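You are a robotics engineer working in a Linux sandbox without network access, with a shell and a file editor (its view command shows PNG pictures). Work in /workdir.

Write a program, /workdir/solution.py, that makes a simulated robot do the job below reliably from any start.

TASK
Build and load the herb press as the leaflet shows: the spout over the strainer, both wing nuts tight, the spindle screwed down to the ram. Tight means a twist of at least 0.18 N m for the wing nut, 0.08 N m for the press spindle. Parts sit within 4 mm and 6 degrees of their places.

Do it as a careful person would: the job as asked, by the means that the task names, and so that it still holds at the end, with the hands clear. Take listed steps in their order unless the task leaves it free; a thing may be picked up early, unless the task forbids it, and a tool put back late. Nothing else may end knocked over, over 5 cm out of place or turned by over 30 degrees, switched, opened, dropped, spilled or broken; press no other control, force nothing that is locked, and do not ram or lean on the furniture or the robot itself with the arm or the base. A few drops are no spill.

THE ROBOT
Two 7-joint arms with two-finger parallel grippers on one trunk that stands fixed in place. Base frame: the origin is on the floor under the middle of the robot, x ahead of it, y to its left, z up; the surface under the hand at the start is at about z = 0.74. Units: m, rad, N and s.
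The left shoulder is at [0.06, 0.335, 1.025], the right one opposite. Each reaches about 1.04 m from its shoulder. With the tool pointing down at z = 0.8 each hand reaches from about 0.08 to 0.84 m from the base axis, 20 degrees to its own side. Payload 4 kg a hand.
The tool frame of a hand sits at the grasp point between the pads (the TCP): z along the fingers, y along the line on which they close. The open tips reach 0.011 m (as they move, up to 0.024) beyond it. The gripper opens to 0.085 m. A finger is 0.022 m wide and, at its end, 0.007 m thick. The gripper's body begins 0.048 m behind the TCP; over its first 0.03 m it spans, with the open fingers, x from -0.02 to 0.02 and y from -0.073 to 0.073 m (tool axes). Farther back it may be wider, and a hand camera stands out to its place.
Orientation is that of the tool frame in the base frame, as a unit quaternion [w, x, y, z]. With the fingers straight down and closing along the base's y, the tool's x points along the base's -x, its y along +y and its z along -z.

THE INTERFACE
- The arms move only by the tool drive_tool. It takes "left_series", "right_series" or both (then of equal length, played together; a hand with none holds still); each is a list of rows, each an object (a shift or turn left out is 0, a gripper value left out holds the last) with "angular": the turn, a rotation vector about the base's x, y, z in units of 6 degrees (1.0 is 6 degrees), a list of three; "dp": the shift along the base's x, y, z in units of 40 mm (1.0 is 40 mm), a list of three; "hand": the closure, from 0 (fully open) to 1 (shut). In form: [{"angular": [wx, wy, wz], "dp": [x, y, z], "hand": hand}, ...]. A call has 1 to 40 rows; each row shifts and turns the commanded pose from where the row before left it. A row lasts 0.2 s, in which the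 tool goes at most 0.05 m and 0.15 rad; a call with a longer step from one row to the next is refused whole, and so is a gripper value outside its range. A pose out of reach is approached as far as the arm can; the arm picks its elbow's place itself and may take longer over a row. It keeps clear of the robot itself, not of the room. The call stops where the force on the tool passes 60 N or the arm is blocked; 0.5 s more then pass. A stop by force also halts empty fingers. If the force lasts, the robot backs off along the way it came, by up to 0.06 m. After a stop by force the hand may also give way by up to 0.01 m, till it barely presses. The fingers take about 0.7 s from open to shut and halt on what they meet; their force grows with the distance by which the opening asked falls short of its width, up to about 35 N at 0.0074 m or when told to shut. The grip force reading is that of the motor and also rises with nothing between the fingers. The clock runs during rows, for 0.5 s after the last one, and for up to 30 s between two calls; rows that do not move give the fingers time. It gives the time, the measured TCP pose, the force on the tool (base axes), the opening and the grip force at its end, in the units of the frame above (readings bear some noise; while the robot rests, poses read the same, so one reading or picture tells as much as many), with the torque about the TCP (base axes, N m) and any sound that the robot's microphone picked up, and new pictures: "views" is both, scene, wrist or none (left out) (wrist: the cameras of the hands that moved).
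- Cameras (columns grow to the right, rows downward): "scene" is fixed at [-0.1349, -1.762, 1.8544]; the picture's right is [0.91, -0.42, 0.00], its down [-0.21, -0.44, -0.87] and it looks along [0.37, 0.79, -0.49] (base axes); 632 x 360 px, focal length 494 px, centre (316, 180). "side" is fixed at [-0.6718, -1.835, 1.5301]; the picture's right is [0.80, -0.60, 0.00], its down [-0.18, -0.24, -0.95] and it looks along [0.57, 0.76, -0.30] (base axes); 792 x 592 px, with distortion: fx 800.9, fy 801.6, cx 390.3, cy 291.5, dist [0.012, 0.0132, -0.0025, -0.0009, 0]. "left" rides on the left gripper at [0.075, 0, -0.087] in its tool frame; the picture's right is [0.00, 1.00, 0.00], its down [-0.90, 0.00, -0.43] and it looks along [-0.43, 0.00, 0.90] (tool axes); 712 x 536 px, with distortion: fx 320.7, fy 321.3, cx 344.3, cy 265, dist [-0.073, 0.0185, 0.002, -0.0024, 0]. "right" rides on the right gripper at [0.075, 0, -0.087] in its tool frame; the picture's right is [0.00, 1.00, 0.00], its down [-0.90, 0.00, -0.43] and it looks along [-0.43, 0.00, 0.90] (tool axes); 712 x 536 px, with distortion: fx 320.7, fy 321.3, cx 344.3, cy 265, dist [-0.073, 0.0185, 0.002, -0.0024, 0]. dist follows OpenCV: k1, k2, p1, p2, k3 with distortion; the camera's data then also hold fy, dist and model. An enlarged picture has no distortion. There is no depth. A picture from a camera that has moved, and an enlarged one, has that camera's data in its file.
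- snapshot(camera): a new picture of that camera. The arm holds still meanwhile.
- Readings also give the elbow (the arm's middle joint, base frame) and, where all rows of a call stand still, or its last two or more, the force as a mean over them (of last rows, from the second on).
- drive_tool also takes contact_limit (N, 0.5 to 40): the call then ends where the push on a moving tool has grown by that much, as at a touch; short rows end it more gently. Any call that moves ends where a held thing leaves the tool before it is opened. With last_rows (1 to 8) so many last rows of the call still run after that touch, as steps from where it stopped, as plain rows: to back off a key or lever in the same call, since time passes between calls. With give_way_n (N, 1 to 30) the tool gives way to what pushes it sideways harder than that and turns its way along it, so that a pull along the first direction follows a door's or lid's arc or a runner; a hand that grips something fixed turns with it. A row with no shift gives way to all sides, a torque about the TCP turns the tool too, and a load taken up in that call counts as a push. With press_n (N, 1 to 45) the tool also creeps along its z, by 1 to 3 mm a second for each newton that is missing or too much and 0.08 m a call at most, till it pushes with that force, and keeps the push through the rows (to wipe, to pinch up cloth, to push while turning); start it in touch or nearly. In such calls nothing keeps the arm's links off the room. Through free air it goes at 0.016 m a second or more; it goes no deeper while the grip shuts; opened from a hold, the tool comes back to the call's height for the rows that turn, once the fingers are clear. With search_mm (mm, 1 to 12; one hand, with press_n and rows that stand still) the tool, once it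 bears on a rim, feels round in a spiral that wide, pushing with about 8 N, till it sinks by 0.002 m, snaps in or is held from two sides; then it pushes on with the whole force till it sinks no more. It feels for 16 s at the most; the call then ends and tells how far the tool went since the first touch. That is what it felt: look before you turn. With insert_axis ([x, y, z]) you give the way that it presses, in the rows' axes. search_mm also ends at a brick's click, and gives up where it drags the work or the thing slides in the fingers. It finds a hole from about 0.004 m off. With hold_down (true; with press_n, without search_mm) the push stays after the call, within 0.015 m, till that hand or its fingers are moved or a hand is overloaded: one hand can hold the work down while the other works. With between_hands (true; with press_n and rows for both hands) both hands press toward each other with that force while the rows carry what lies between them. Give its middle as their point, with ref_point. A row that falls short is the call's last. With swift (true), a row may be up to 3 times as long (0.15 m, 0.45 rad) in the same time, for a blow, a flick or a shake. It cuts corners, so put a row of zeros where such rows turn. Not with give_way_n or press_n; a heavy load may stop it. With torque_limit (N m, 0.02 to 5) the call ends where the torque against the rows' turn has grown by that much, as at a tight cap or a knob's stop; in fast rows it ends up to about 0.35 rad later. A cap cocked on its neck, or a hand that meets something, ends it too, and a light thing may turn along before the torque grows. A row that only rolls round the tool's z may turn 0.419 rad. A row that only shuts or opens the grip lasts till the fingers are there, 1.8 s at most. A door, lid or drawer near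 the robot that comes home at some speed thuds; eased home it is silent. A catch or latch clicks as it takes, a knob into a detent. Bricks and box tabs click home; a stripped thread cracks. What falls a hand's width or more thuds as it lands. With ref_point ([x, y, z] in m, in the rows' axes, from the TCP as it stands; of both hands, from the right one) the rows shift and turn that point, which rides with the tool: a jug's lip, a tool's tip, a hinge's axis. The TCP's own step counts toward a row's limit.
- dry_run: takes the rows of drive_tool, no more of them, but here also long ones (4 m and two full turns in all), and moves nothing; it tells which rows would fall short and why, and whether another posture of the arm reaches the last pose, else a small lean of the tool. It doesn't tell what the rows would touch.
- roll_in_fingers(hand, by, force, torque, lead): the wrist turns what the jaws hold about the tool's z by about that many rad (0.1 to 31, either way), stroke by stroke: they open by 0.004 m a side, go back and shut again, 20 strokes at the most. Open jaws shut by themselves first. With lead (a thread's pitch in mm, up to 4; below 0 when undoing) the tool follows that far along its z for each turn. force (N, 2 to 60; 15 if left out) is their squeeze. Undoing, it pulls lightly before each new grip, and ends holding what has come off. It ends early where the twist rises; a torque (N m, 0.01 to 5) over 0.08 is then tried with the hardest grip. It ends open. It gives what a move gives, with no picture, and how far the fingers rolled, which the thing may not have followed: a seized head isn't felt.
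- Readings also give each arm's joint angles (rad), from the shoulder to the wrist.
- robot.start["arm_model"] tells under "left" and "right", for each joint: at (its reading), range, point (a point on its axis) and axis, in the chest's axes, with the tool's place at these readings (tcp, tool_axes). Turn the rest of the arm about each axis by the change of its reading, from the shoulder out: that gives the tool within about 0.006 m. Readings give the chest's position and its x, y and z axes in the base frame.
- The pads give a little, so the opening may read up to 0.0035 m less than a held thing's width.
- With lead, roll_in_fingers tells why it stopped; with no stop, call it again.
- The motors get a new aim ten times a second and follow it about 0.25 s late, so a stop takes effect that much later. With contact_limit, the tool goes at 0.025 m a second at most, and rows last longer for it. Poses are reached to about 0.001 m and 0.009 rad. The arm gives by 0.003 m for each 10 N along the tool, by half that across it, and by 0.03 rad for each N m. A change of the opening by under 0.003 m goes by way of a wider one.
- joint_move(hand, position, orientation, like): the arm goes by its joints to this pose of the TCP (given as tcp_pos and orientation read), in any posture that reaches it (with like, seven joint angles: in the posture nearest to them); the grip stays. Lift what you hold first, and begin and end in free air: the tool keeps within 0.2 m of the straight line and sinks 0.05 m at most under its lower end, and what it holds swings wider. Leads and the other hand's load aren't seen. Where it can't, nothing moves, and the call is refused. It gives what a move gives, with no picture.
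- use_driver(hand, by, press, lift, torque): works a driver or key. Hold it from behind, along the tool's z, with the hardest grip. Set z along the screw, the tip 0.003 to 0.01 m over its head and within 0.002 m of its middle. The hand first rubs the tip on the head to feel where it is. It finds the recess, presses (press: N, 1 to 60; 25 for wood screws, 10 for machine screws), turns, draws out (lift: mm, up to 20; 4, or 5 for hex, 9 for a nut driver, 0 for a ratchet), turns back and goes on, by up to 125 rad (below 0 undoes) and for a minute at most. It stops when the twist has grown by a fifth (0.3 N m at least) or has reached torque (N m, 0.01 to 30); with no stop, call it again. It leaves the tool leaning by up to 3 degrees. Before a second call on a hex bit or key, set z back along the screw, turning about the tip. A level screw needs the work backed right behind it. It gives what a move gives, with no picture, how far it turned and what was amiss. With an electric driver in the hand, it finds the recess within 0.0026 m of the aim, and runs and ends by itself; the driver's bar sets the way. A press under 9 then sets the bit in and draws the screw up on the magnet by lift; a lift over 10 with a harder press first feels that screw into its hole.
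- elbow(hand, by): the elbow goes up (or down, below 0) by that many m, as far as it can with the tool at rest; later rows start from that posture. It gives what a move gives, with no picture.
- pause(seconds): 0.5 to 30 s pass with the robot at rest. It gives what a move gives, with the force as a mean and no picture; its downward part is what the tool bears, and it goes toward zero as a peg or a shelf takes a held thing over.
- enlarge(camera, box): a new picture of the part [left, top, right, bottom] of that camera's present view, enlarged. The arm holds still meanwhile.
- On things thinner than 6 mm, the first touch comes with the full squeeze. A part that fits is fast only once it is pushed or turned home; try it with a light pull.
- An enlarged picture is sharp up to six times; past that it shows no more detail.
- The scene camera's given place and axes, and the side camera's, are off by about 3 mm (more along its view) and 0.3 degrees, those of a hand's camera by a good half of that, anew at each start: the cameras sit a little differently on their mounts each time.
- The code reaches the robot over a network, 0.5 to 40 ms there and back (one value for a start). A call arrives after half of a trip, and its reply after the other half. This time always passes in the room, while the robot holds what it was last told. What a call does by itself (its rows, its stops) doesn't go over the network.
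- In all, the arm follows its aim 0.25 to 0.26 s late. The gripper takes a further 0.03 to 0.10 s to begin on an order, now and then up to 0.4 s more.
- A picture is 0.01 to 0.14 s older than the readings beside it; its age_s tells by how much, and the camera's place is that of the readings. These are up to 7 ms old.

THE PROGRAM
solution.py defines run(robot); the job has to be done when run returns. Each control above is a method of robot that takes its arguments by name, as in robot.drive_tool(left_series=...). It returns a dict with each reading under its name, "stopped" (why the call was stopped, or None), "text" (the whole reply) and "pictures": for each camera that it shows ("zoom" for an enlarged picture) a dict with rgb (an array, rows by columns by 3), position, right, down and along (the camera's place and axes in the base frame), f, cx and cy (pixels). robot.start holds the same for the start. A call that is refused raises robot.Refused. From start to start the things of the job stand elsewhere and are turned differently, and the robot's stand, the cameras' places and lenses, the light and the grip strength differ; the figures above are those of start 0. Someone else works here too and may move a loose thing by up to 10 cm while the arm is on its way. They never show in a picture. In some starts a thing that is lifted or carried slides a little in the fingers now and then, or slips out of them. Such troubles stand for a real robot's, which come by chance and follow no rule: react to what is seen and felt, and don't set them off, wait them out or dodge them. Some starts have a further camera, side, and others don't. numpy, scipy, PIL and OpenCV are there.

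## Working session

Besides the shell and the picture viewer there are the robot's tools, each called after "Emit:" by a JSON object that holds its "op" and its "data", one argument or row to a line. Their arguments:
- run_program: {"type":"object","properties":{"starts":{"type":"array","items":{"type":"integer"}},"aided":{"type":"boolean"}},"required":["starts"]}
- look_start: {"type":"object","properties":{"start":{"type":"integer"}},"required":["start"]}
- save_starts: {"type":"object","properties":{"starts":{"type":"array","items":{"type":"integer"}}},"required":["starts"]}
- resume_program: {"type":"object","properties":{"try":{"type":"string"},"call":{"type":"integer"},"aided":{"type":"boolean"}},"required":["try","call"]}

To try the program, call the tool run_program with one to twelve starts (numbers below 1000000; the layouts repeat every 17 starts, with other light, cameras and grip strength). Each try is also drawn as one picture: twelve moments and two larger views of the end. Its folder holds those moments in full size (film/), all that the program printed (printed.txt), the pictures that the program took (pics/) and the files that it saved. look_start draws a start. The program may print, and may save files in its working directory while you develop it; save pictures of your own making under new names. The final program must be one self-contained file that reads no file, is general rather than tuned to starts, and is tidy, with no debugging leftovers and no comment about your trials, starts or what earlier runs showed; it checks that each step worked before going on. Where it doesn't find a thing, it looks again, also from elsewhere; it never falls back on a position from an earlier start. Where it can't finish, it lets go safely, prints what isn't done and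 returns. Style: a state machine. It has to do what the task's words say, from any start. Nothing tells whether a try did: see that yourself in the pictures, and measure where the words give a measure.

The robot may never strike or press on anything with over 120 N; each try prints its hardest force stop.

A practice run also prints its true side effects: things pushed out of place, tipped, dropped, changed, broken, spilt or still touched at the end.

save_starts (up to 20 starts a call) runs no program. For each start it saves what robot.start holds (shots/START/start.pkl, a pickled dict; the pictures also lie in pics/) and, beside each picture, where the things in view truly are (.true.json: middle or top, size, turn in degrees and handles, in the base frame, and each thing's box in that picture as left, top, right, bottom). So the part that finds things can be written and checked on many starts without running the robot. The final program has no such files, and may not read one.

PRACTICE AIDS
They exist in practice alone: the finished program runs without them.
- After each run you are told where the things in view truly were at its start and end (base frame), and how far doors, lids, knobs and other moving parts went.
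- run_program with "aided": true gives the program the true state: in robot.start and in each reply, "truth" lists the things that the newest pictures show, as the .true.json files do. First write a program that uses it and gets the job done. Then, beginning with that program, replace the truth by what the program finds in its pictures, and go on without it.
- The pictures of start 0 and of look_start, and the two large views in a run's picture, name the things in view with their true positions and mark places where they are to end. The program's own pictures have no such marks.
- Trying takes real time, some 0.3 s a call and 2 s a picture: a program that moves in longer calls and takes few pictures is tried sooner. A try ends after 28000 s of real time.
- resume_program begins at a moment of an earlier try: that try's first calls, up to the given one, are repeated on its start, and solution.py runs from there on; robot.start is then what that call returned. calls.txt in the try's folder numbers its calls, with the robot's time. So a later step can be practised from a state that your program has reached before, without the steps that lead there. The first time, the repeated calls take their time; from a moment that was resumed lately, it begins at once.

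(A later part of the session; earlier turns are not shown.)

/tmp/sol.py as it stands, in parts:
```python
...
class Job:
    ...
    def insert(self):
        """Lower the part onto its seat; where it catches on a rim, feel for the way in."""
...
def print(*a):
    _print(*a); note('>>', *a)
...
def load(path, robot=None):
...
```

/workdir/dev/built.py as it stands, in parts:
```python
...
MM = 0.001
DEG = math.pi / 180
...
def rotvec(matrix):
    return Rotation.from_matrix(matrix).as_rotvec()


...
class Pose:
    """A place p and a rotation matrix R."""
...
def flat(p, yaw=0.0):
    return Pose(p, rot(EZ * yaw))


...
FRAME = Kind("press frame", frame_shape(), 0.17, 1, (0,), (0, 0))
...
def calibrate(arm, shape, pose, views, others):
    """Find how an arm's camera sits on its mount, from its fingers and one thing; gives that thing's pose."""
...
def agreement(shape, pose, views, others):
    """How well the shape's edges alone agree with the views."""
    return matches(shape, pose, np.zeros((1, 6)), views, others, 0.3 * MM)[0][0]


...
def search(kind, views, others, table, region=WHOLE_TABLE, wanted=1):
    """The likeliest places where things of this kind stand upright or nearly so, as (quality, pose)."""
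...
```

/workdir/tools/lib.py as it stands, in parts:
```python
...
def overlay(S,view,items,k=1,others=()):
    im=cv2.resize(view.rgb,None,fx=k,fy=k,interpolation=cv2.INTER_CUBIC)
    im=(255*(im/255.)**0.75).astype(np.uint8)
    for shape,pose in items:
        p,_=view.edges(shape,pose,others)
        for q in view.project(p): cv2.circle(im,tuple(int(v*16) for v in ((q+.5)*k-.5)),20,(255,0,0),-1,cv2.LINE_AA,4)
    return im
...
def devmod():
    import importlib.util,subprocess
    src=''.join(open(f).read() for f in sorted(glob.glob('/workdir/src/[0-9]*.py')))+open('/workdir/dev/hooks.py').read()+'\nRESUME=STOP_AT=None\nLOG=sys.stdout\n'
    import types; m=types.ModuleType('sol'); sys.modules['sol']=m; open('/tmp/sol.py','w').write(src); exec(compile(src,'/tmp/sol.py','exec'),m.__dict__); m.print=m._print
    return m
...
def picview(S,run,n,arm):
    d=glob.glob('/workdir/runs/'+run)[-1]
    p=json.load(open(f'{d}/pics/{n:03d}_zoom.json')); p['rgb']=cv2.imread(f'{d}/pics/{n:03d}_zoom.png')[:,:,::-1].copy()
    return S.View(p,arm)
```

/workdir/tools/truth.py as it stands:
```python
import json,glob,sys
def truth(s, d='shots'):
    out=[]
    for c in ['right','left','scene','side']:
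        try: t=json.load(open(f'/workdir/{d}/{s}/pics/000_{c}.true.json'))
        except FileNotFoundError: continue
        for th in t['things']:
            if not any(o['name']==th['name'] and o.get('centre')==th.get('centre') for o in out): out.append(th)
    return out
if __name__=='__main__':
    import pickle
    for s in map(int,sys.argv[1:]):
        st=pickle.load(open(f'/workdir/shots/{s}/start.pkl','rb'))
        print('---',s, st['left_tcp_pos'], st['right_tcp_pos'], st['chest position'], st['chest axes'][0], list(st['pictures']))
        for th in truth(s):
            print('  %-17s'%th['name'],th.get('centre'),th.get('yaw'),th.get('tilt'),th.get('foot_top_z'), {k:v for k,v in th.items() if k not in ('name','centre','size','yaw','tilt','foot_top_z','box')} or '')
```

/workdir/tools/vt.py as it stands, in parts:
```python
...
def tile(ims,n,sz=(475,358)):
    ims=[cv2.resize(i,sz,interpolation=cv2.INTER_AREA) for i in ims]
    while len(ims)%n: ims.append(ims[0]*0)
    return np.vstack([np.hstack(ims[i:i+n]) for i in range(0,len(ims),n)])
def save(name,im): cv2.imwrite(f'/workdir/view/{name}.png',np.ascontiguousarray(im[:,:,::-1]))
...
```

Emit:
{"op": "run_program", "data": {
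  "starts": [27,28,30,31,32,33],
  "aided": true
}}

```text
start 27: the program ran to its end; ended at 3663 s after 768 calls; force stops 0; side effects: none; picture: runs/030_start27/film.png
truly, at the start (base frame, m): press frame middle [0.527, -0.028, 0.833], turned -155.0 degrees; oil cup middle [0.427, 0.168, 0.76], turned -49.0 degrees; brass strainer middle [0.315, 0.115, 0.751], turned -97.0 degrees; drip pan middle [0.538, 0.311, 0.757], turned 66.0 degrees; drain disc middle [0.327, 0.343, 0.75], turned 145.0 degrees; herb bag middle [0.698, 0.17, 0.752], turned 142.0 degrees; stave basket middle [0.353, -0.336, 0.772], turned -128.0 degrees; press ram middle [0.459, -0.52, 0.761], turned -46.0 degrees; press beam middle [0.459, -0.296, 0.76], turned -94.0 degrees; brass collar middle [0.319, -0.145, 0.744], turned 79.0 degrees; brass collar middle [0.294, -0.186, 0.744], turned 95.0 degrees; wing nut middle [0.529, -0.191, 0.75], turned 152.0 degrees; wing nut middle [0.617, -0.343, 0.75], turned 144.0 degrees; press spindle middle [0.621, -0.413, 0.779], turned -86.0 degrees; cream parts tray middle [0.445, -0.365, 0.76], turned -90.0 degrees; teal parts tray middle [0.445, 0.255, 0.746], turned -90.0 degrees
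truly, at the end (base frame, m): press frame middle [0.527, -0.028, 0.833], turned -155.0 degrees; oil cup middle [0.504, 0.023, 0.767], turned -53.0 degrees; brass strainer middle [0.504, 0.023, 0.783], turned -85.0 degrees; drip pan middle [0.533, -0.042, 0.81], turned -154.0 degrees; drain disc middle [0.539, -0.055, 0.813], turned 81.0 degrees; herb bag middle [0.539, -0.054, 0.831], turned 138.0 degrees; stave basket middle [0.539, -0.056, 0.835], turned -131.0 degrees; press ram middle [0.538, -0.056, 0.865], turned -21.0 degrees; press beam middle [0.539, -0.054, 0.903], turned -155.0 degrees; brass collar middle [0.611, -0.019, 0.913], turned -18.0 degrees; brass collar middle [0.467, -0.087, 0.913], turned 85.0 degrees; wing nut middle [0.529, -0.191, 0.75], turned 152.0 degrees; wing nut middle [0.62, -0.199, 0.749], turned 154.0 degrees; press spindle middle [0.621, -0.413, 0.779], turned -86.0 degrees; cream parts tray middle [0.445, -0.365, 0.76], turned -90.0 degrees; green face cloth middle [0.629, -0.575, 0.771]
align: the press frame has moved
the oil cup is in place
the strainer is in place
the drip pan is in place
the drain disc is in place
the herb bag is in place
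the stave basket is in place
carry: the right arm was stopped: stopped in row 7 (right hand): the held thing left the tool; the commanded pose is now the measured one
find: the ram is not to be seen
find: the ram is not to be seen
find: the ram is not to be seen
the ram is in place
the beam is in place
the collar is in place
the collar is in place
approach: there is no way to take hold of the wing nut
carry: the right arm was stopped: stopped in row 8 (right hand): the held thing left the tool; the commanded pose is now the measured one
find: the wing nut is not to be seen
choose: there is no way to take hold of the wing nut
find: the wing nut is not to be seen
choose: there is no way to take hold of the wing nut
find: the wing nut is not to be seen
find: the wing nut is not to be seen
find: the wing nut is not to be seen
choose: there is no way to take hold of the wing nut
choose: there is no way to take hold of the wing nut
find: the wing nut is not to be seen
Not done: wing nut, wing nut, spindle

start 28: the program ran to its end; ended at 842 s after 378 calls; force stops 0; side effects: none; picture: runs/030_start28/film.png
truly, at the start (base frame, m): press frame middle [0.567, -0.024, 0.833], turned -96.0 degrees; oil cup middle [0.396, 0.086, 0.755], turned 165.0 degrees; brass strainer middle [0.38, 0.165, 0.749], turned 131.0 degrees; drip pan middle [0.546, 0.386, 0.757], turned 19.0 degrees; drain disc middle [0.709, 0.158, 0.745], turned -60.0 degrees; herb bag middle [0.665, 0.371, 0.757], turned 3.0 degrees; stave basket middle [0.722, -0.177, 0.767], turned -7.0 degrees; press ram middle [0.507, -0.314, 0.766], turned 78.0 degrees; press beam middle [0.446, -0.407, 0.765], turned -18.0 degrees; brass collar middle [0.484, -0.174, 0.744],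 turned -60.0 degrees; brass collar middle [0.414, -0.147, 0.744], turned -39.0 degrees; wing nut middle [0.402, -0.05, 0.75], turned -32.0 degrees; wing nut middle [0.733, -0.338, 0.75], turned 120.0 degrees; press spindle middle [0.612, -0.324, 0.784], turned 77.0 degrees; cream parts tray middle [0.534, -0.324, 0.76], turned -90.0 degrees; teal parts tray middle [0.562, 0.329, 0.746], turned -90.0 degrees
truly, at the end (base frame, m): press frame middle [0.567, -0.024, 0.833], turned -96.0 degrees; oil cup middle [0.513, -0.019, 0.767], turned 159.0 degrees; brass strainer middle [0.513, -0.019, 0.783], turned 124.0 degrees; drip pan middle [0.583, -0.026, 0.81], turned -97.0 degrees; drain disc middle [0.596, -0.027, 0.813], turned -66.0 degrees; herb bag middle [0.595, -0.026, 0.831], turned -2.0 degrees; stave basket middle [0.596, -0.028, 0.835], turned 47.0 degrees; press ram middle [0.596, -0.027, 0.865], turned 72.0 degrees; press beam middle [0.596, -0.027, 0.903], turned 84.0 degrees; brass collar middle [0.604, 0.052, 0.913], turned 9.0 degrees; brass collar middle [0.587, -0.107, 0.913], turned -45.0 degrees; wing nut middle [0.587, -0.106, 0.928], turned -2.0 degrees; wing nut middle [0.604, 0.053, 0.928], turned -3.0 degrees; press spindle middle [0.596, -0.027, 0.926], turned -66.0 degrees; cream parts tray middle [0.534, -0.324, 0.76], turned -90.0 degrees; teal parts tray middle [0.562, 0.329, 0.746], turned -90.0 degrees
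the oil cup is in place
the strainer is in place
the drip pan is in place
the drain disc is in place
the herb bag is in place
the stave basket is in place
the ram is in place
the beam is in place
the collar is in place
the collar is in place
the wing nut is in place
the wing nut is in place
the spindle is in place
The press is built and loaded.

start 30: the program ran to its end; ended at 1415 s after 522 calls; force stops 0; side effects: none; picture: runs/030_start30/film.png
truly, at the start (base frame, m): press frame middle [0.537, 0.123, 0.833], turned 92.0 degrees; oil cup middle [0.693, 0.239, 0.755], turned 133.0 degrees; brass strainer middle [0.55, 0.309, 0.754], turned -122.0 degrees; drip pan middle [0.679, 0.443, 0.757], turned -167.0 degrees; drain disc middle [0.529, 0.587, 0.745], turned 47.0 degrees; herb bag middle [0.841, 0.277, 0.752], turned -2.0 degrees; stave basket middle [0.803, 0.016, 0.767], turned -152.0 degrees; press ram middle [0.714, 0.068, 0.761], turned 179.0 degrees; press beam middle [0.578, -0.062, 0.75], turned -4.0 degrees; brass collar middle [0.661, 0.126, 0.744], turned -62.0 degrees; brass collar middle [0.439, -0.054, 0.744], turned -8.0 degrees; wing nut middle [0.523, -0.362, 0.75], turned 4.0 degrees; wing nut middle [0.429, -0.212, 0.75], turned 65.0 degrees; press spindle middle [0.461, -0.296, 0.784], turned -5.0 degrees; cream parts tray middle [0.595, -0.215, 0.76], turned -90.0 degrees; teal parts tray middle [0.595, 0.405, 0.746], turned -90.0 degrees
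truly, at the end (base frame, m): press frame middle [0.537, 0.123, 0.833], turned 92.0 degrees; oil cup middle [0.593, 0.126, 0.767], turned 180.0 degrees; brass strainer middle [0.593, 0.126, 0.783], turned -75.0 degrees; drip pan middle [0.522, 0.124, 0.81], turned 92.0 degrees; drain disc middle [0.51, 0.124, 0.813], turned -11.0 degrees; herb bag middle [0.509, 0.125, 0.831], turned 88.0 degrees; stave basket middle [0.51, 0.125, 0.835], turned 118.0 degrees; press ram middle [0.51, 0.124, 0.865], turned -180.0 degrees; press beam middle [0.509, 0.123, 0.903], turned -88.0 degrees; brass collar middle [0.512, 0.043, 0.913], turned -59.0 degrees; brass collar middle [0.507, 0.203, 0.914], turned -7.0 degrees; wing nut middle [0.512, 0.042, 0.928], turned -177.0 degrees; wing nut middle [0.429, -0.212, 0.75], turned 65.0 degrees; press spindle middle [0.461, -0.296, 0.784], turned -5.0 degrees; teal parts tray middle [0.595, 0.405, 0.746], turned -90.0 degrees
the oil cup is in place
the strainer is in place
carry: the left arm was stopped: stopped in row 9 (left hand): the held thing left the tool; the commanded pose is now the measured one
the drip pan is in place
the drain disc is in place
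the herb bag is in place
the stave basket is in place
the ram is in place
the beam is in place
the collar is in place
the collar is in place
the wing nut is in place
choose: there is no way to take hold of the wing nut
approach: there is no way to take hold of the wing nut
choose: there is no way to take hold of the wing nut
choose: there is no way to take hold of the wing nut
choose: there is no way to take hold of the wing nut
approach: there is no way to take hold of the wing nut
choose: there is no way to take hold of the wing nut
choose: there is no way to take hold of the wing nut
approach: there is no way to take hold of the wing nut
choose: there is no way to take hold of the wing nut
approach: there is no way to take hold of the wing nut
choose: there is no way to take hold of the wing nut
Not done: wing nut, spindle

start 31: the program ran to its end; ended at 1035 s after 461 calls; force stops 0; side effects: none; picture: runs/030_start31/film.png
truly, at the start (base frame, m): press frame middle [0.555, 0.088, 0.833], turned -90.0 degrees; oil cup middle [0.355, 0.088, 0.755], turned 4.0 degrees; brass strainer middle [0.378, 0.239, 0.749], turned -114.0 degrees; drip pan middle [0.591, 0.439, 0.757], turned 91.0 degrees; drain disc middle [0.421, 0.444, 0.75], turned 64.0 degrees; herb bag middle [0.741, 0.281, 0.752], turned 2.0 degrees; stave basket middle [0.414, -0.193, 0.772], turned 13.0 degrees; press ram middle [0.361, -0.065, 0.761], turned -108.0 degrees; press beam middle [0.472, -0.366, 0.759], turned 86.0 degrees; brass collar middle [0.349, 0.15, 0.744], turned -19.0 degrees; brass collar middle [0.518, -0.303, 0.749], turned 134.0 degrees; wing nut middle [0.397, 0.018, 0.75], turned 45.0 degrees; wing nut middle [0.405, -0.321, 0.755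], turned 165.0 degrees; press spindle middle [0.599, -0.074, 0.779], turned 15.0 degrees; cream parts tray middle [0.495, -0.215, 0.76], turned -90.0 degrees; teal parts tray middle [0.485, 0.418, 0.746], turned -90.0 degrees
truly, at the end (base frame, m): press frame middle [0.556, 0.088, 0.833], turned -90.0 degrees; oil cup middle [0.501, 0.089, 0.767], turned 65.0 degrees; brass strainer middle [0.501, 0.089, 0.783], turned -100.0 degrees; drip pan middle [0.57, 0.088, 0.81], turned -91.0 degrees; drain disc middle [0.583, 0.087, 0.813], turned 79.0 degrees; herb bag middle [0.583, 0.087, 0.831], turned 2.0 degrees; stave basket middle [0.582, 0.087, 0.835], turned -94.0 degrees; press ram middle [0.581, 0.086, 0.865], turned -108.0 degrees; press beam middle [0.584, 0.088, 0.903], turned -90.0 degrees; brass collar middle [0.583, 0.007, 0.913], turned -21.0 degrees; brass collar middle [0.584, 0.167, 0.913], turned -31.0 degrees; wing nut middle [0.583, 0.007, 0.928], turned -179.0 degrees; wing nut middle [0.584, 0.167, 0.928], turned -88.0 degrees; press spindle middle [0.584, 0.088, 0.926], turned -135.0 degrees; teal parts tray middle [0.485, 0.418, 0.746], turned -90.0 degrees; green face cloth middle [0.68, -0.425, 0.771]
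the oil cup is in place
the strainer is in place
the drip pan is in place
the drain disc is in place
the herb bag is in place
the stave basket is in place
the ram is in place
the beam is in place
the collar is in place
the collar is in place
the wing nut is in place
grasp: the fingers did not close on the wing nut as expected
the wing nut is in place
the spindle is in place
The press is built and loaded.

start 32: the program ran to its end; ended at 1099 s after 461 calls; force stops 0; side effects: none; picture: runs/030_start32/film.png
truly, at the start (base frame, m): press frame middle [0.575, -0.105, 0.833], turned -90.0 degrees; oil cup middle [0.41, 0.016, 0.755], turned 27.0 degrees; brass strainer middle [0.436, 0.267, 0.754], turned 11.0 degrees; drip pan middle [0.563, 0.238, 0.757], turned -172.0 degrees; drain disc middle [0.718, 0.043, 0.745], turned 93.0 degrees; herb bag middle [0.452, 0.378, 0.752], turned 100.0 degrees; stave basket middle [0.75, -0.104, 0.767], turned 61.0 degrees; press ram middle [0.538, -0.26, 0.761], turned 169.0 degrees; press beam middle [0.524, -0.503, 0.767], turned 8.0 degrees; brass collar middle [0.77, -0.216, 0.744], turned -130.0 degrees; brass collar middle [0.601, -0.437, 0.749], turned -48.0 degrees; wing nut middle [0.364, -0.373, 0.75], turned 60.0 degrees; wing nut middle [0.426, -0.255, 0.75], turned 1.0 degrees; press spindle middle [0.638, -0.347, 0.784], turned -111.0 degrees; cream parts tray middle [0.545, -0.415, 0.76], turned -90.0 degrees; teal parts tray middle [0.521, 0.228, 0.746], turned -93.0 degrees
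truly, at the end (base frame, m): press frame middle [0.575, -0.105, 0.833], turned -90.0 degrees; oil cup middle [0.52, -0.105, 0.767], turned 27.0 degrees; brass strainer middle [0.519, -0.106, 0.783], turned 70.0 degrees; drip pan middle [0.591, -0.104, 0.81], turned -91.0 degrees; drain disc middle [0.604, -0.103, 0.813], turned 88.0 degrees; herb bag middle [0.606, -0.104, 0.831], turned 39.0 degrees; stave basket middle [0.604, -0.102, 0.835], turned 16.0 degrees; press ram middle [0.605, -0.102, 0.865], turned 173.0 degrees; press beam middle [0.603, -0.106, 0.903], turned 90.0 degrees; brass collar middle [0.604, -0.025, 0.913], turned -123.0 degrees; brass collar middle [0.603, -0.185, 0.913], turned 72.0 degrees; wing nut middle [0.603, -0.025, 0.928], turned -163.0 degrees; wing nut middle [0.603, -0.185, 0.928], turned 165.0 degrees; press spindle middle [0.603, -0.106, 0.926], turned 74.0 degrees; cream parts tray middle [0.545, -0.415, 0.76], turned -90.0 degrees; green face cloth middle [0.73, -0.625, 0.771]
the oil cup is in place
the strainer is in place
the drip pan is in place
the drain disc is in place
the herb bag is in place
the stave basket is in place
the ram is in place
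the beam is in place
carry: the right arm was stopped: stopped in row 13 (right hand): the held thing left the tool; the commanded pose is now the measured one
check: the collar is not seen in its place
carry: the right arm was stopped: stopped in row 8 (right hand): the held thing left the tool; the commanded pose is now the measured one
the collar is in place
carry: the right arm was stopped: stopped in row 7 (right hand): the held thing left the tool; the commanded pose is now the measured one
the collar is in place
the wing nut is in place
the wing nut is in place
the spindle is in place
The press is built and loaded.

start 33: the program ran to its end; ended at 1058 s after 469 calls; force stops 0; side effects: none; picture: runs/030_start33/film.png
truly, at the start (base frame, m): press frame middle [0.578, 0.055, 0.833], turned -2.0 degrees; oil cup middle [0.313, 0.132, 0.755], turned 108.0 degrees; brass strainer middle [0.418, 0.511, 0.749], turned -18.0 degrees; drip pan middle [0.497, 0.28, 0.757], turned 0.0 degrees; drain disc middle [0.404, 0.13, 0.745], turned 139.0 degrees; herb bag middle [0.697, 0.236, 0.752], turned 82.0 degrees; stave basket middle [0.348, -0.106, 0.767], turned 93.0 degrees; press ram middle [0.578, -0.178, 0.766], turned 168.0 degrees; press beam middle [0.431, -0.378, 0.765], turned 27.0 degrees; brass collar middle [0.452, -0.259, 0.749], turned -85.0 degrees; brass collar middle [0.71, -0.188, 0.744], turned 165.0 degrees; wing nut middle [0.537, -0.085, 0.75], turned -116.0 degrees; wing nut middle [0.368, -0.014, 0.75], turned -119.0 degrees; press spindle middle [0.451, -0.134, 0.779], turned -17.0 degrees; teal parts tray middle [0.495, 0.355, 0.746], turned -90.0 degrees; cream parts tray middle [0.495, -0.265, 0.76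], turned -90.0 degrees
truly, at the end (base frame, m): press frame middle [0.578, 0.055, 0.833], turned -2.0 degrees; oil cup middle [0.577, 0.0, 0.767], turned 55.0 degrees; brass strainer middle [0.577, 0.001, 0.783], turned -20.0 degrees; drip pan middle [0.578, 0.07, 0.81], turned -2.0 degrees; drain disc middle [0.578, 0.083, 0.813], turned 152.0 degrees; herb bag middle [0.577, 0.082, 0.831], turned 80.0 degrees; stave basket middle [0.577, 0.083, 0.835], turned 61.0 degrees; press ram middle [0.576, 0.082, 0.865], turned -104.0 degrees; press beam middle [0.579, 0.084, 0.903], turned 178.0 degrees; brass collar middle [0.658, 0.081, 0.913], turned 52.0 degrees; brass collar middle [0.499, 0.086, 0.913], turned 178.0 degrees; wing nut middle [0.659, 0.08, 0.928], turned 108.0 degrees; wing nut middle [0.499, 0.085, 0.928], turned 76.0 degrees; press spindle middle [0.579, 0.084, 0.926], turned 173.0 degrees; teal parts tray middle [0.495, 0.355, 0.746], turned -90.0 degrees; green face cloth middle [0.68, -0.475, 0.771]
the oil cup is in place
the strainer is in place
the drip pan is in place
the drain disc is in place
the herb bag is in place
the stave basket is in place
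the ram is in place
the beam is in place
the collar is in place
grasp: the fingers did not close on the collar as expected
grasp: the fingers did not close on the collar as expected
grasp: the fingers did not close on the collar as expected
the collar is in place
the wing nut is in place
the wing nut is in place
the spindle is in place
The press is built and loaded.
```

```bash
cd /workdir; grep -vE "^      \." runs/030_start30/log.txt | awk '/the wing nut is in place/{on=1} on' | cut -c1-200 | head -40; ls runs/030_start30 | grep -E "^(c|v)" | tail -32 | head -12
```

```text
>> the wing nut is in place
## CHOOSE wing nut call 306 real 1100 cpu 159
>> choose: there is no way to take hold of the wing nut
## RECOVER  call 306 real 1101 cpu 160
## CHOOSE  call 306 real 1101 cpu 160
## FIND  call 306 real 1101 cpu 160
both ([0.3996 0.1402 1.0896] [-0.25 0.34 -1.06 1.49 0.30 1.49 2.33]) ([0.4024 -0.4396 1.0901] [-1.20 0.83 -1.94 1.57 0.80 1.83 2.51])
both ([0.4008 0.4402 1.0874] [-1.30 0.37 -1.37 1.58 0.36 1.49 3.06]) ([0.3966 -0.1418 1.0905] [-0.38 0.61 -1.58 1.49 0.61 1.65 2.00])
both ([0.6225 0.4412 1.0896] [-0.71 0.76 -1.23 1.02 0.77 1.59 2.90]) ([0.6208 -0.1411 1.0885] [-0.09 0.84 -1.32 0.93 0.98 1.71 2.33])
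both ([0.6186 0.1403 1.0884] [-0.07 0.76 -1.11 0.94 0.79 1.62 2.40]) ([0.6193 -0.4366 1.0917] [-0.73 0.85 -1.47 1.04 0.95 1.68 2.79])
   fallen 0.38/111@0 0.37/110@0 0.38/112@1 0.37/111@0 0.37/109@1 0.37/110@0 0.37/111@1 0.38/111@0 0.37/112@1 0.37/111@0 0.38/112@1
track wing nut [0.4298 -0.2111 0.7405] 0.377 [0.4290 -0.2112 0.7515] tilt 0.646
      true [0.03 -0.76 -1.52] yaw 65 tilt 0 foot 0.74 
   resting [0.35 -0.05 1.58] 0.887   0.474 0.481
## CHOOSE  call 324 real 1179 cpu 193
plan left cost 45.6 grip 4 0.019 direct True open 0.033 yaw 87.7 lean 0
## APPROACH wing nut call 325 real 1206 cpu 194
sight wing nut 0.454 [0.63 1.96 -4.57]
   resting [-0.05 0.04 0.81] 0.451   0.509 0.455
   at [0.4291 -0.2114 0.7400] yaw 65.3 tilt 0 views 3 0.461
      true [-0.07 -0.59 0.10] yaw 65 tilt 0 foot 0.74 
>> approach: there is no way to take hold of the wing nut
## RECOVER  call 328 real 1217 cpu 196
## CHOOSE  call 328 real 1217 cpu 196
## FIND  call 328 real 1217 cpu 196
both ([0.3222 0.2999 1.0917] [-1.24 0.28 -1.65 1.71 0.23 1.59 2.70]) ([0.3190 -0.2996 1.0896] [-1.22 0.07 -1.37 1.72 0.04 1.55 2.99])
both ([0.5211 0.5229 1.0898] [-1.01 0.69 -1.30 1.18 0.68 1.64 3.04]) ([0.5204 -0.0217 1.0885] [0.23 0.70 -0.95 0.94 0.62 1.68 2.20])
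both ([0.7002 0.2972 1.0927] [-0.34 0.81 -1.14 0.87 0.86 1.52 2.70]) ([0.7012 -0.3010 1.0900] [-0.30 0.76 -0.97 0.87 0.72 1.48 2.76])
both ([0.5205 0.0202 1.0871] [0.19 0.75 -1.09 0.94 0.72 1.71 2.15]) ([0.5184 -0.5185 1.0934] [-1.02 0.66 -1.25 1.19 0.63 1.61 3.06])
   fallen 0.36/109@1 0.37/110@1 0.37/110@1 0.37/111@0 0.37/110@1 0.36/109@1 0.36/109@1 0.36/109@1 0.36/109@1 0.36/109@1 0.36/106@1
track wing nut [0.4293 -0.2119 0.7415] 0.372 [0.4291 -0.2112 0.7513] tilt 0.494
      true [-0.13 -0.82 -1.27] yaw 65 tilt 0 foot 0.74 
   resting [0.18 -0.24 1.29] 0.589   0.455 0.478
## CHOOSE  call 346 real 2679 cpu 437
>> choose: there is no way to take hold of the wing nut
## RECOVER  call 346 real 2680 cpu 438
## CHOOSE  call 346 real 2680 cpu 438
## FIND  call 346 real 2680 cpu 438
both ([0.4013 0.1395 1.0876] [-0.34 0.45 -1.30 1.49 0.43 1.53 2.19]) ([0.4002 -0.4381 1.0906] [-1.31 0.36 -1.38 1.58 0.35 1.49 3.06])
both ([0.3997 0.4387 1.0909] [-1.31 0.55 -1.64 1.57 0.55 1.61 2.83]) ([0.3995 -0.1405 1.0893] [-0.33 0.42 -1.25 1.49 0.39 1.52 2.24])
v306_check_nut.jpg
v306_check_nut.pkl
v324_track_nut.jpg
v324_track_nut.pkl
v328_sight_nut.jpg
v328_sight_nut.pkl
v346_track_nut.jpg
v346_track_nut.pkl
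v364_track_nut.jpg
v364_track_nut.pkl
v382_track_nut.jpg
v382_track_nut.pkl
```

View /workdir/runs/030_start30/film.png

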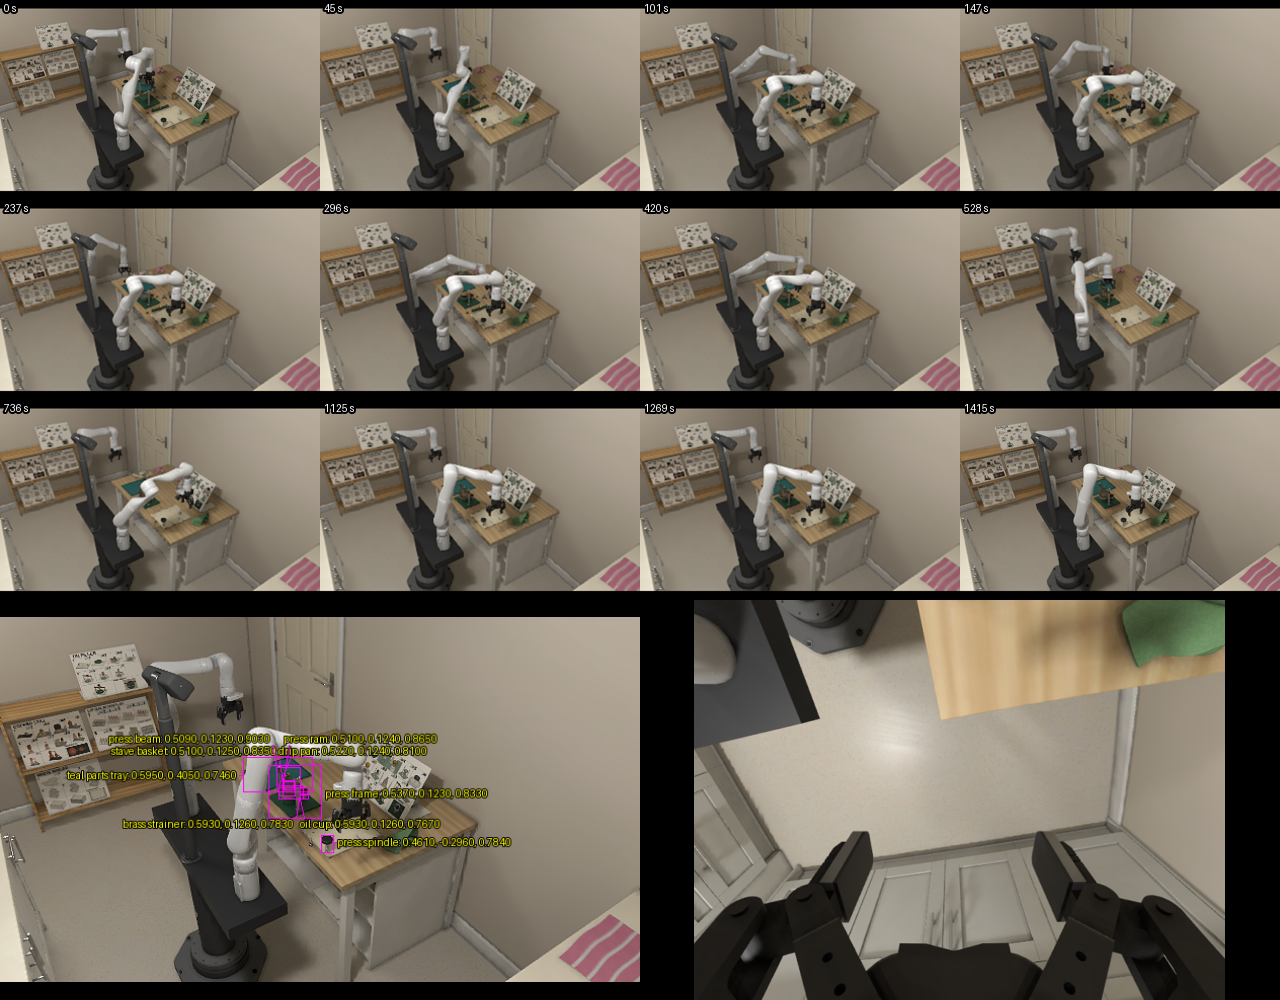

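```bash
cd /workdir; grep -E "^(>>|track|plan|   fallen|      true|found again|poor|frame|##)" runs/030_start27/log.txt | awk '/^##/{last=$0; next} /^      true/{if(p) print; next} {p=($1=="track"); if($1==">>") print last; if ($1!="frame" || NR<12) print}' | cut -c1-170 | sed -n 1,125p
```

```text
plan left cost 0.346 grip 0 0.046 direct True open 0.06 yaw 135 lean 1.3
plan left cost 0.00433 grip 0 0.046 direct True open 0.06 yaw 135 lean 0
frame 0.156 [-0.01 -0.14 -0.00] 0.0651
found again press frame 0.378 [0.5263 -0.0278 0.7400] [1.22 -2.82 -0.05]
## ALIGN oil cup call 37 real 181 cpu 48
>> align: the press frame has moved
## CHECK oil cup call 49 real 208 cpu 52
>> the oil cup is in place
plan left cost 0.9 grip 0 0.05 direct True open 0.064 yaw 105 lean 12.3
plan left cost 0.974 grip 0 0.05 direct True open 0.064 yaw 90.3 lean 6.43
## CHECK strainer call 67 real 237 cpu 56
>> the strainer is in place
plan left cost 0.53 grip 0 0.004 direct True open 0.018 yaw 6.01 lean 0.0401
plan left cost 0.575 grip 0 0.004 direct True open 0.018 yaw 6.05 lean 0
## CHECK drip pan call 85 real 273 cpu 63
>> the drip pan is in place
plan left cost 14.9 grip 4.49 0.0504 direct True open 0.0644 yaw 135 lean 24.3
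plan left cost 10.9 grip 3 0.0504 direct True open 0.0644 yaw 135 lean 12
## CHECK drain disc call 102 real 311 cpu 71
>> the drain disc is in place
plan left cost 0.151 grip 0 0.048 direct True open 0.062 yaw 75 lean 0.00153
plan left cost 0.152 grip 0 0.048 direct True open 0.062 yaw 75 lean 0
## CHECK herb bag call 119 real 339 cpu 74
>> the herb bag is in place
plan right cost 1.44 grip 0.498 0.0585 direct True open 0.0725 yaw -105 lean 11.1
plan right cost 1.19 grip 0.498 0.0585 direct True open 0.0725 yaw -105 lean 12
## CHECK stave basket call 136 real 379 cpu 79
>> the stave basket is in place
plan right cost 0.0132 grip 0 0.0237 direct True open 0.0377 yaw -105 lean 0.848
plan right cost 0.00429 grip 0 0.0237 direct True open 0.0377 yaw -105 lean 0
## CARRY ram call 144 real 391 cpu 82
>> carry: the right arm was stopped: stopped in row 7 (right hand): the held thing left the tool; the commanded pose is now the measured one
poor collar 0.098 1
found again collar 0.465 [0.3191 -0.1529 0.7446] [27.16 31.27 3.38]
poor wing nut 0.0126 1
found again wing nut 0.209 [0.5268 -0.1967 0.7422] [0.20 -7.36 -0.04]
   fallen 0.42/-inf@2 0.41/-inf@1 0.42/-inf@2 0.42/-inf@2 0.42/-inf@2 0.42/-inf@2 0.41/-inf@2 0.41/-inf@2 0.41/-inf@2 0.42/-inf@2
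track ram [0.4646 -0.5280 0.7338] 0 [0.4649 -0.5272 0.7557] tilt 2.08
      true [-0.91 0.21 5.30] yaw -42 tilt 0 foot 0.74 
   fallen 0.40/-inf@0 0.41/-inf@1 0.41/-inf@2 0.41/-inf@2 0.41/-inf@3 0.41/-inf@3 0.41/-inf@2 0.41/-inf@2 0.41/-inf@2 0.41/-inf@2
track ram [0.4680 -0.5240 0.7400] 0 [0.4654 -0.5266 0.7566] tilt 0.159
      true [-1.37 -0.37 4.39] yaw -42 tilt 0 foot 0.74 
   fallen 0.11/39@109 0.10/-inf@85 0.11/-inf@90 0.07/-inf@144 0.07/-inf@147 0.07/-inf@145 0.12/-inf@90 0.11/37@109 0.11/39@109 0.11/33@109
track ram [0.4000 -0.4640 0.7450] 0.114 [0.3851 -0.4539 0.7717] tilt 109
   fallen 0.11/-inf@88 0.07/-inf@146 0.08/-inf@148 0.05/-18@17 0.07/-inf@143 0.12/31@110 0.07/-inf@144 0.11/25@110 0.10/-inf@87 0.11/30@110
track ram [0.4880 -0.4560 0.7450] 0.115 [0.4738 -0.4530 0.7713] tilt 110
   fallen 0.04/-inf@24 0.06/-inf@119 0.04/-inf@117 0.04/-inf@115 0.04/-inf@166 0.04/-inf@152 0.04/-inf@124 0.05/-inf@135 0.05/-inf@140 0.05/-inf@115
track ram [0.5440 -0.3720 0.7450] 0 [0.5496 -0.3810 0.7668] tilt 23.7
   fallen 0.03/-34@32 0.03/-35@41 0.04/-18@104 0.03/-inf@130 0.05/-22@63 0.04/-19@105 0.04/-28@62 0.04/-inf@109 0.04/-23@109 0.05/-inf@62
track ram [0.5360 -0.3880 0.7800] 0.0443 [0.5383 -0.3919 0.7980] tilt 104
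   fallen 0.07/1@110 0.09/8@137 0.10/29@108 0.08/2@151 0.07/-6@104 0.10/29@108 0.11/-inf@100 0.10/21@101 0.10/16@101 0.11/-inf@100
track ram [0.3200 -0.4720 0.7450] 0.0988 [0.3300 -0.4554 0.7660] tilt 108
## FIND ram call 147 real 394 cpu 82
>> find: the ram is not to be seen
poor collar 0.0835 1
found again collar 0.657 [0.2924 -0.1846 0.7438] [-26.66 -31.68 -0.79]
poor wing nut 0.0507 1
found again wing nut 0.332 [0.5241 -0.1894 0.7436] [-2.66 7.27 1.37]
poor wing nut 0.0571 1
found again wing nut 0.377 [0.5288 -0.1911 0.7407] [4.72 -1.62 -2.83]
poor wing nut 0.067 1
found again wing nut 0.221 [0.5277 -0.1906 0.7418] [-1.18 0.50 1.04]
   fallen 0.40/-inf@2 0.42/-inf@1 0.42/-inf@2 0.42/-inf@2 0.42/-inf@2 0.42/-inf@2 0.42/-inf@2 0.42/-inf@2 0.42/-inf@1 0.42/-inf@2
track ram [0.4618 -0.5250 0.7388] 0 [0.4653 -0.5272 0.7563] tilt 1.85
      true [-1.28 0.19 4.73] yaw -42 tilt 0 foot 0.74 
   fallen 0.40/-inf@3 0.43/-inf@2 0.43/-inf@2 0.43/-inf@2 0.43/-inf@2 0.43/-inf@2 0.43/-inf@2 0.43/-inf@2 0.42/-inf@2 0.43/-inf@2
track ram [0.4560 -0.5160 0.7400] 0 [0.4648 -0.5264 0.7567] tilt 2.52
      true [-0.77 -0.58 4.29] yaw -42 tilt 0 foot 0.74 
   fallen 0.02/-inf@69 0.04/-inf@136 0.03/-inf@151 0.03/-inf@49 0.02/-inf@49 0.04/-inf@112 0.04/-inf@39 0.03/-inf@80 0.03/-inf@50 0.03/-inf@141
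track ram [0.4600 -0.0760 0.9255] 0 [0.4604 -0.0542 0.9602] tilt 68.7
   fallen 0.04/-inf@111 0.05/-inf@129 0.05/-inf@167 0.04/-inf@26 0.05/-inf@137 0.03/-inf@25 0.04/-inf@115 0.04/-inf@114 0.04/-inf@174 0.04/-inf@114
track ram [0.5360 -0.3800 0.7450] 0 [0.5234 -0.3828 0.7813] tilt 111
   fallen 0.09/-inf@146 0.12/-inf@92 0.08/-13@52 0.10/-6@89 0.09/-1@136 0.09/-inf@114 0.10/2@122 0.13/-inf@122 0.09/-7@118 0.15/-inf@97
track ram [0.5200 -0.0120 0.8222] 0.105 [0.5156 0.0085 0.8410] tilt 122
   fallen 0.06/-inf@138 0.04/-4@112 0.06/-inf@135 0.07/-inf@133 0.06/-inf@149 0.06/-inf@135 0.05/-inf@139 0.06/-inf@135 0.06/-inf@147 0.06/-inf@134
track ram [0.4760 -0.1200 0.7515] 0.0442 [0.4839 -0.1141 0.7837] tilt 112
   fallen 0.07/-inf@151 0.11/-inf@90 0.04/-inf@9 0.07/-inf@80 0.07/-inf@146 0.06/-inf@158 0.05/-16@18 0.08/-inf@86 0.11/-inf@90 0.07/-inf@146
track ram [0.4840 -0.4400 0.7450] 0.0529 [0.4746 -0.4434 0.7746] tilt 18.2
## FIND  call 179 real 617 cpu 174
>> find: the ram is not to be seen
   fallen 0.39/-inf@2 0.42/-inf@3 0.42/-inf@2 0.42/-inf@3 0.42/-inf@3 0.42/-inf@2 0.41/-inf@1 0.42/-inf@3 0.41/-inf@2 0.42/-inf@2
track ram [0.4626 -0.5254 0.7380] 0 [0.4654 -0.5264 0.7574] tilt 1.64
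      true [-1.43 -0.64 3.63] yaw -42 tilt 0 foot 0.74 
   fallen 0.40/-inf@1 0.40/-inf@0 0.40/-inf@1 0.40/-inf@2 0.40/-inf@1 0.40/-inf@1 0.40/-inf@1 0.40/-inf@1 0.39/-inf@2 0.40/-inf@1
track ram [0.4600 -0.5240 0.7400] 0 [0.4655 -0.5269 0.7557] tilt 0.924
      true [-1.55 -0.11 5.27] yaw -42 tilt 0 foot 0.74 
   fallen 0.04/-inf@8 0.06/-inf@144 0.07/-inf@145 0.07/-inf@144 0.06/-inf@143 0.08/-inf@86 0.10/-inf@87 0.11/29@111 0.11/29@111 0.10/21@111
track ram [0.4840 -0.4480 0.7450] 0.107 [0.4750 -0.4529 0.7691] tilt 111
   fallen 0.04/-inf@160 0.05/-inf@23 0.04/-inf@33 0.04/-inf@24 0.04/-inf@112 0.05/-inf@155 0.04/-inf@26 0.04/-inf@116 0.04/-inf@115 0.04/-inf@113
track ram [0.5320 -0.3720 0.7450] 0 [0.5337 -0.3806 0.7602] tilt 160
   fallen 0.07/-17@52 0.09/-inf@113 0.10/-1@122 0.10/0@135 0.12/-inf@111 0.09/-6@125 0.10/-0@122 0.10/-2@135 0.08/-inf@77 0.15/-inf@96
track ram [0.5200 -0.0120 0.8222] 0.0966 [0.5247 0.0048 0.8484] tilt 135
   fallen 0.09/-inf@81 0.08/-inf@84 0.09/-inf@81 0.08/-16@86 0.11/-inf@110 0.08/-inf@76 0.10/-inf@79 0.08/-inf@93 0.11/-inf@107 0.07/-inf@81
track ram [0.4880 -0.0640 0.8221] 0.0758 [0.4917 -0.0669 0.8477] tilt 85.9
   fallen 0.09/5@145 0.09/8@144 0.10/11@157 0.11/13@157 0.09/6@143 0.10/8@171 0.09/2@144 0.09/3@145 0.11/15@158 0.09/3@143
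track ram [0.7000 0.4280 0.7400] 0.107 [0.6954 0.4404 0.7601] tilt 158
## FIND  call 221 real 876 cpu 271
>> find: the ram is not to be seen
   fallen 0.40/-inf@2 0.41/-inf@3 0.41/-inf@2 0.41/-inf@2 0.41/-inf@1 0.41/-inf@2 0.41/-inf@3 0.41/-inf@2 0.41/-inf@2 0.41/-inf@3
track ram [0.4621 -0.5250 0.7390] 0 [0.4648 -0.5271 0.7568] tilt 2.19
      true [-0.83 0.06 4.15] yaw -42 tilt 0 foot 0.74 
   fallen 0.00/-inf@21 0.00/-inf@29 0.00/-inf@31 0.00/-inf@58 0.00/-inf@28 0.00/-inf@10 0.00/-inf@25 0.00/-inf@143 0.00/-inf@40 0.00/-inf@44
track ram [0.5200 -0.0920 0.7515] 0 [0.5208 -0.0753 0.7786] tilt 21.2
   fallen 0.31/69@3 0.42/-inf@2 0.43/-inf@2 0.43/-inf@2 0.43/-inf@2 0.43/-inf@2 0.43/-inf@2 0.43/-inf@2 0.43/-inf@2 0.42/-inf@2
track ram [0.4640 -0.5120 0.7400] 0.313 [0.4649 -0.5252 0.7613] tilt 2.55
      true [-0.94 -1.77 -0.33] yaw -42 tilt 0 foot 0.74 
plan right cost 0.0244 grip 0 0.0237 direct True open 0.0377 yaw 96.3 lean 0
plan right cost 0.0212 grip 0 0.0237 direct True open 0.0377 yaw 96.3 lean 0
## CHECK ram call 306 real 1540 cpu 419
>> the ram is in place
plan right cost 0.465 grip 0 0.0376 direct True open 0.0516 yaw -93.6 lean 3.18
poor spindle 0.0648 1
poor collar 0.0916 1
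found again collar 0.506 [0.2941 -0.1848 0.7389] [1.72 -0.18 -4.93]
plan right cost 0.146 grip 0 0.0376 direct True open 0.0516 yaw -93.6 lean 3.5
## CHECK beam call 324 real 2700 cpu 590
>> the beam is in place
plan right cost 3.1 grip 0.498 0.023 direct True open 0.037 yaw -165 lean 7.89
plan right cost 2.6 grip 0.498 0.023 direct True open 0.037 yaw -165 lean 12
## CHECK collar call 344 real 2771 cpu 610
>> the collar is in place
plan right cost 4.82 grip 3 0.023 direct True open 0.037 yaw -150 lean 11.3
plan right cost 2.51 grip 0.498 0.023 direct True open 0.037 yaw -150 lean 12
## CHECK collar call 362 real 2857 cpu 622
>> the collar is in place
```

```bash
cd /workdir; for s in 27 28 30 31 32 33; do echo == $s; grep -E "^calibrated" runs/030_start$s/log.txt | cut -c1-150; done; grep -E "^(found |frame|sight|   at|      true|   resting|load|check|>>)" runs/030_start27/log.txt | cut -c1-140 | sed -n 1,40p
```

```text
== 27
calibrated [0.5250 -0.0246 0.7399] -155 [0.96 -0.23 -0.53] [-0.01 -0.04 -0.01] [0.08 0.00 -0.09]
calibrated [0.5251 -0.0254 0.7402] -155 [-2.32 2.25 0.79] [0.22 0.10 0.14] [0.08 0.00 -0.09]
== 28
calibrated [0.5671 -0.0239 0.7399] -96 [0.94 -2.09 1.21] [-0.08 0.05 0.03] [0.08 0.00 -0.09]
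calibrated [0.5674 -0.0241 0.7399] -96 [-1.89 -0.53 -1.63] [-0.02 0.24 -0.07] [0.08 0.00 -0.09]
== 30
calibrated [0.5370 0.1238 0.7400] 92 [-0.88 -1.51 1.05] [-0.06 -0.05 0.04] [0.08 0.00 -0.09]
calibrated [0.5373 0.1240 0.7401] 92 [-1.36 0.26 -3.68] [0.02 0.07 -0.05] [0.08 0.00 -0.09]
== 31
calibrated [0.5553 0.0878 0.7404] -90.4 [0.02 -1.74 0.04] [0.04 -0.06 0.08] [0.08 -0.00 -0.09]
calibrated [0.5553 0.0882 0.7401] -90.3 [0.07 -0.75 -3.86] [-0.30 -0.09 -0.13] [0.08 0.00 -0.09]
== 32
calibrated [0.5748 -0.1048 0.7401] -90 [-1.75 -0.63 1.30] [-0.25 -0.03 0.04] [0.08 0.00 -0.09]
calibrated [0.5750 -0.1048 0.7402] -90 [0.24 -0.23 -0.85] [-0.06 0.04 -0.13] [0.08 0.00 -0.09]
== 33
calibrated [0.5780 0.0549 0.7401] -1.9 [-1.86 -1.06 -0.86] [-0.22 0.03 0.27] [0.07 0.00 -0.09]
calibrated [0.5780 0.0548 0.7401] -1.79 [0.36 0.93 0.47] [-0.13 -0.12 -0.03] [0.08 -0.00 -0.09]
found teal tray 0.577 [0.4447 0.2548 0.7400] 90 0
found cream tray 0.697 [0.4425 -0.3632 0.7400] -90 0
found leaflet 0.274 [0.7087 -0.1136 0.7400] -95 0
found drip pan 0.673 [0.5260 0.3160 0.7450] 66 0
found beam 0.668 [0.4574 -0.2938 0.7489] 86 3
found drain disc 0.673 [0.3267 0.3429 0.7439] 0 0
found spindle 0.559 [0.6193 -0.4093 0.7387] 4 1
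found herb bag 0.502 [0.6985 0.1694 0.7384] 0 0
found strainer 0.556 [0.3138 0.1177 0.7441] 0 12
found oil cup 0.55 [0.4278 0.1678 0.7448] 0 1
found stave basket 0.345 [0.3513 -0.3334 0.7443] 0 1
found ram 0.562 [0.4577 -0.5184 0.7374] 0 1
found collar 0.618 [0.2919 -0.1842 0.7412] 0 4
found collar 0.455 [0.3183 -0.1454 0.7406] 0 7
found wing nut 0.336 [0.6148 -0.3411 0.7407] 145 2
found wing nut 0.238 [0.5266 -0.1893 0.7422] 153 3
sight oil cup 0.607 [-1.35 0.43 -0.13]
   resting [0.40 -0.18 0.16] 0.698   0.563 0.531
   at [0.4268 0.1680 0.7450] yaw 0.0 tilt 0 views 7 0.597
      true [0.16 -0.01 -0.00] yaw -49 tilt 0 foot 0.745 
sight oil cup 0.566 [-0.50 0.07 -0.40]
   resting [-0.10 0.01 0.08] 0.344   0.516 0.519
   at [0.4268 0.1679 0.7450] yaw 0.0 tilt 0 views 8 0.545
      true [0.23 0.06 -0.00] yaw -49 tilt 0 foot 0.745 
frame 0.156 [-0.01 -0.14 -0.00] 0.0651
      true [1.94 -2.84 0.19] yaw -155 tilt 0 foot 0.74 
found again press frame 0.378 [0.5263 -0.0278 0.7400] [1.22 -2.82 -0.05]
>> align: the press frame has moved
frame 0.352 [0.08 0.03 -0.00] -0.0244
      true [0.64 -0.19 0.24] yaw -155 tilt 0 foot 0.74 
load 0.455 [0.12 0.13 0.09] [0.08 -0.46 0.00]
      true [0.43 0.53 0.47] yaw -53 tilt 0 foot 0.778 
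load 0.517 [-0.00 0.02 -0.05] [0.05 -0.08 0.00]
      true [0.44 0.36 -0.10] yaw -53 tilt 0 foot 0.761 
check 0.607 [0.78 1.12 0.02] 0.384 -75.2
      true [0.13 -0.04 -0.02] yaw -53 tilt 0 foot 0.752 
>> the oil cup is in place
sight strainer 0.465 [0.79 -1.23 -2.58]
   resting [0.37 -0.70 1.58] 6.43 propped poorer 0.357 0.594
   at [0.3147 0.1165 0.7416] yaw 0.3 tilt 6.43 views 1 0.466
```

```bash
cd /workdir; cat tools/sheet.py; ls runs/030_start27 | grep -E "^v.*jpg" | head -8;  ls runs/030_start27/pics | head -30 | tr '\n' ' '
```

```text
"""sheet.py RUNGLOB FILEGLOB[,FILEGLOB] [cols] [w]"""
import sys,glob,cv2,os,numpy as np
sys.path.insert(0,'/workdir/tools')
from vt import *
fs=[f for d in sorted(glob.glob('/workdir/runs/'+sys.argv[1])) for g in sys.argv[2].split(',') for f in sorted(glob.glob(d+'/'+g))]
n=int(sys.argv[3]) if len(sys.argv)>3 else 4; w=int(sys.argv[4]) if len(sys.argv)>4 else 1600//n
ims=[]
for f in fs[:30]:
    im=cv2.imread(f)[:,:,::-1]; im=cv2.resize(im,(w,w*3//4),interpolation=cv2.INTER_AREA).copy()
    cv2.putText(im,f.split('runs/')[1][:3]+' '+os.path.basename(f)[:-4],(3,14),0,0.45,(255,255,0),1); ims.append(im)
save('sheet',tile(ims,n,(w,w*3//4))); print(len(fs))
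v031_sight_cup.jpg
v033_sight_cup.jpg
v038_frame_frame.jpg
v042_frame_frame.jpg
v043_load_cup.jpg
v045_load_cup.jpg
v050_check_cup.jpg
v053_sight_strainer.jpg
000_left.json 000_left.png 000_right.json 000_right.png 000_scene.json 000_scene.png 000_side.json 000_side.png 004_zoom.json 004_zoom.png 005_zoom.json 005_zoom.png 008_zoom.json 008_zoom.png 009_zoom.json 009_zoom.png 011_zoom.json 011_zoom.png 012_zoom.json 012_zoom.png 015_zoom.json 015_zoom.png 016_zoom.json 016_zoom.png 020_zoom.json 020_zoom.png 023_zoom.json 023_zoom.png 025_zoom.json 025_zoom.png 
```

```bash
cd /workdir; cat > dev/t39.py <<'E'
import sys; sys.path.insert(0,'/workdir/tools')
from lib import *
S=devmod(); from sol import *
import os,re,time
def survey_views(run):
    d=glob.glob('/workdir/runs/'+run)[-1]
    job=S.load(sorted(glob.glob(d+'/c*_CHOOSE.pkl'))[0])[0]
    ns=sorted(int(f[:3]) for f in os.listdir(d+'/pics') if f.endswith('zoom.json'))[:14]
    L,R=job.arms; old=[a.mount_error for a in job.arms]
    for a in job.arms: a.mount_error=Pose(); a.gap=0.0853
    views=[picview(S,run,n,a) for n,a in zip(ns,[L,R]*4+[L]*3+[R]*3)]
    return job,views,old
def truth_frame(run):
    d=glob.glob('/workdir/runs/'+run)[-1]
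    for f in sorted(glob.glob(d+'/v*_frame_frame.pkl')):
        for t in S.load(f)['truth'] or []:
            if t['name']=='press frame': return np.array(t['centre']),t['yaw']
if __name__=='__main__':
    run='030_start27'; job,views,old=survey_views(run); c,y=truth_frame(run)
    q,p=search(FRAME,views[:8],[],job.table)[0]; print(q,(p.p-c)[:2]/MM,p.yaw/DEG-y)
    for arm in job.arms:
        vs=[v for v in views if v.arm is arm]
        for name,st in (('found',p),('true',flat([*c[:2],.74],y*DEG))):
            arm.mount_error=Pose(); f=calibrate(arm,FRAME.shape,st,vs,[])
            print(arm.hand,name,(f.p-c)[:2]/MM,f.yaw/DEG-y,arm.mount_error.p/MM,rotvec(arm.mount_error.R)/DEG,'agree %.2f'%agreement(FRAME.shape,f,vs,[]),'%.2f'%agreement(FRAME.shape,f,vs[-3:],[]))
    for a in job.arms: a.mount_error=Pose()
    save('a',tile([overlay(S,v,[(FRAME.shape,p)]) for v in (views[0],views[3],views[8],views[9],views[11],views[13])],3,(600,450)))
E
python dev/t39.py
```

```text
0.387286651417512 [-2.5427  4.1634] 0.08190804949842345
left found [-2.0615  3.4154] 0.1858422517020415 [ 0.9559 -0.27   -0.8576] [-0.0329 -0.0359 -0.0122] agree 0.35 0.26
left true [-0.5251  0.3617] 0.033283913149602995 [ 0.9898 -0.2582 -0.8498] [-0.0295 -0.0348  0.0329] agree 0.62 0.62
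right found [-1.8576  2.5342] -0.06983779559030268 [-2.311   2.2462  0.7809] [0.2219 0.0919 0.1379] agree 0.44 0.28
right true [-0.0137 -0.5457] 0.0914426499491583 [-2.747   2.2358  0.7183] [0.1776 0.2551 0.0319] agree 0.38 0.40
```

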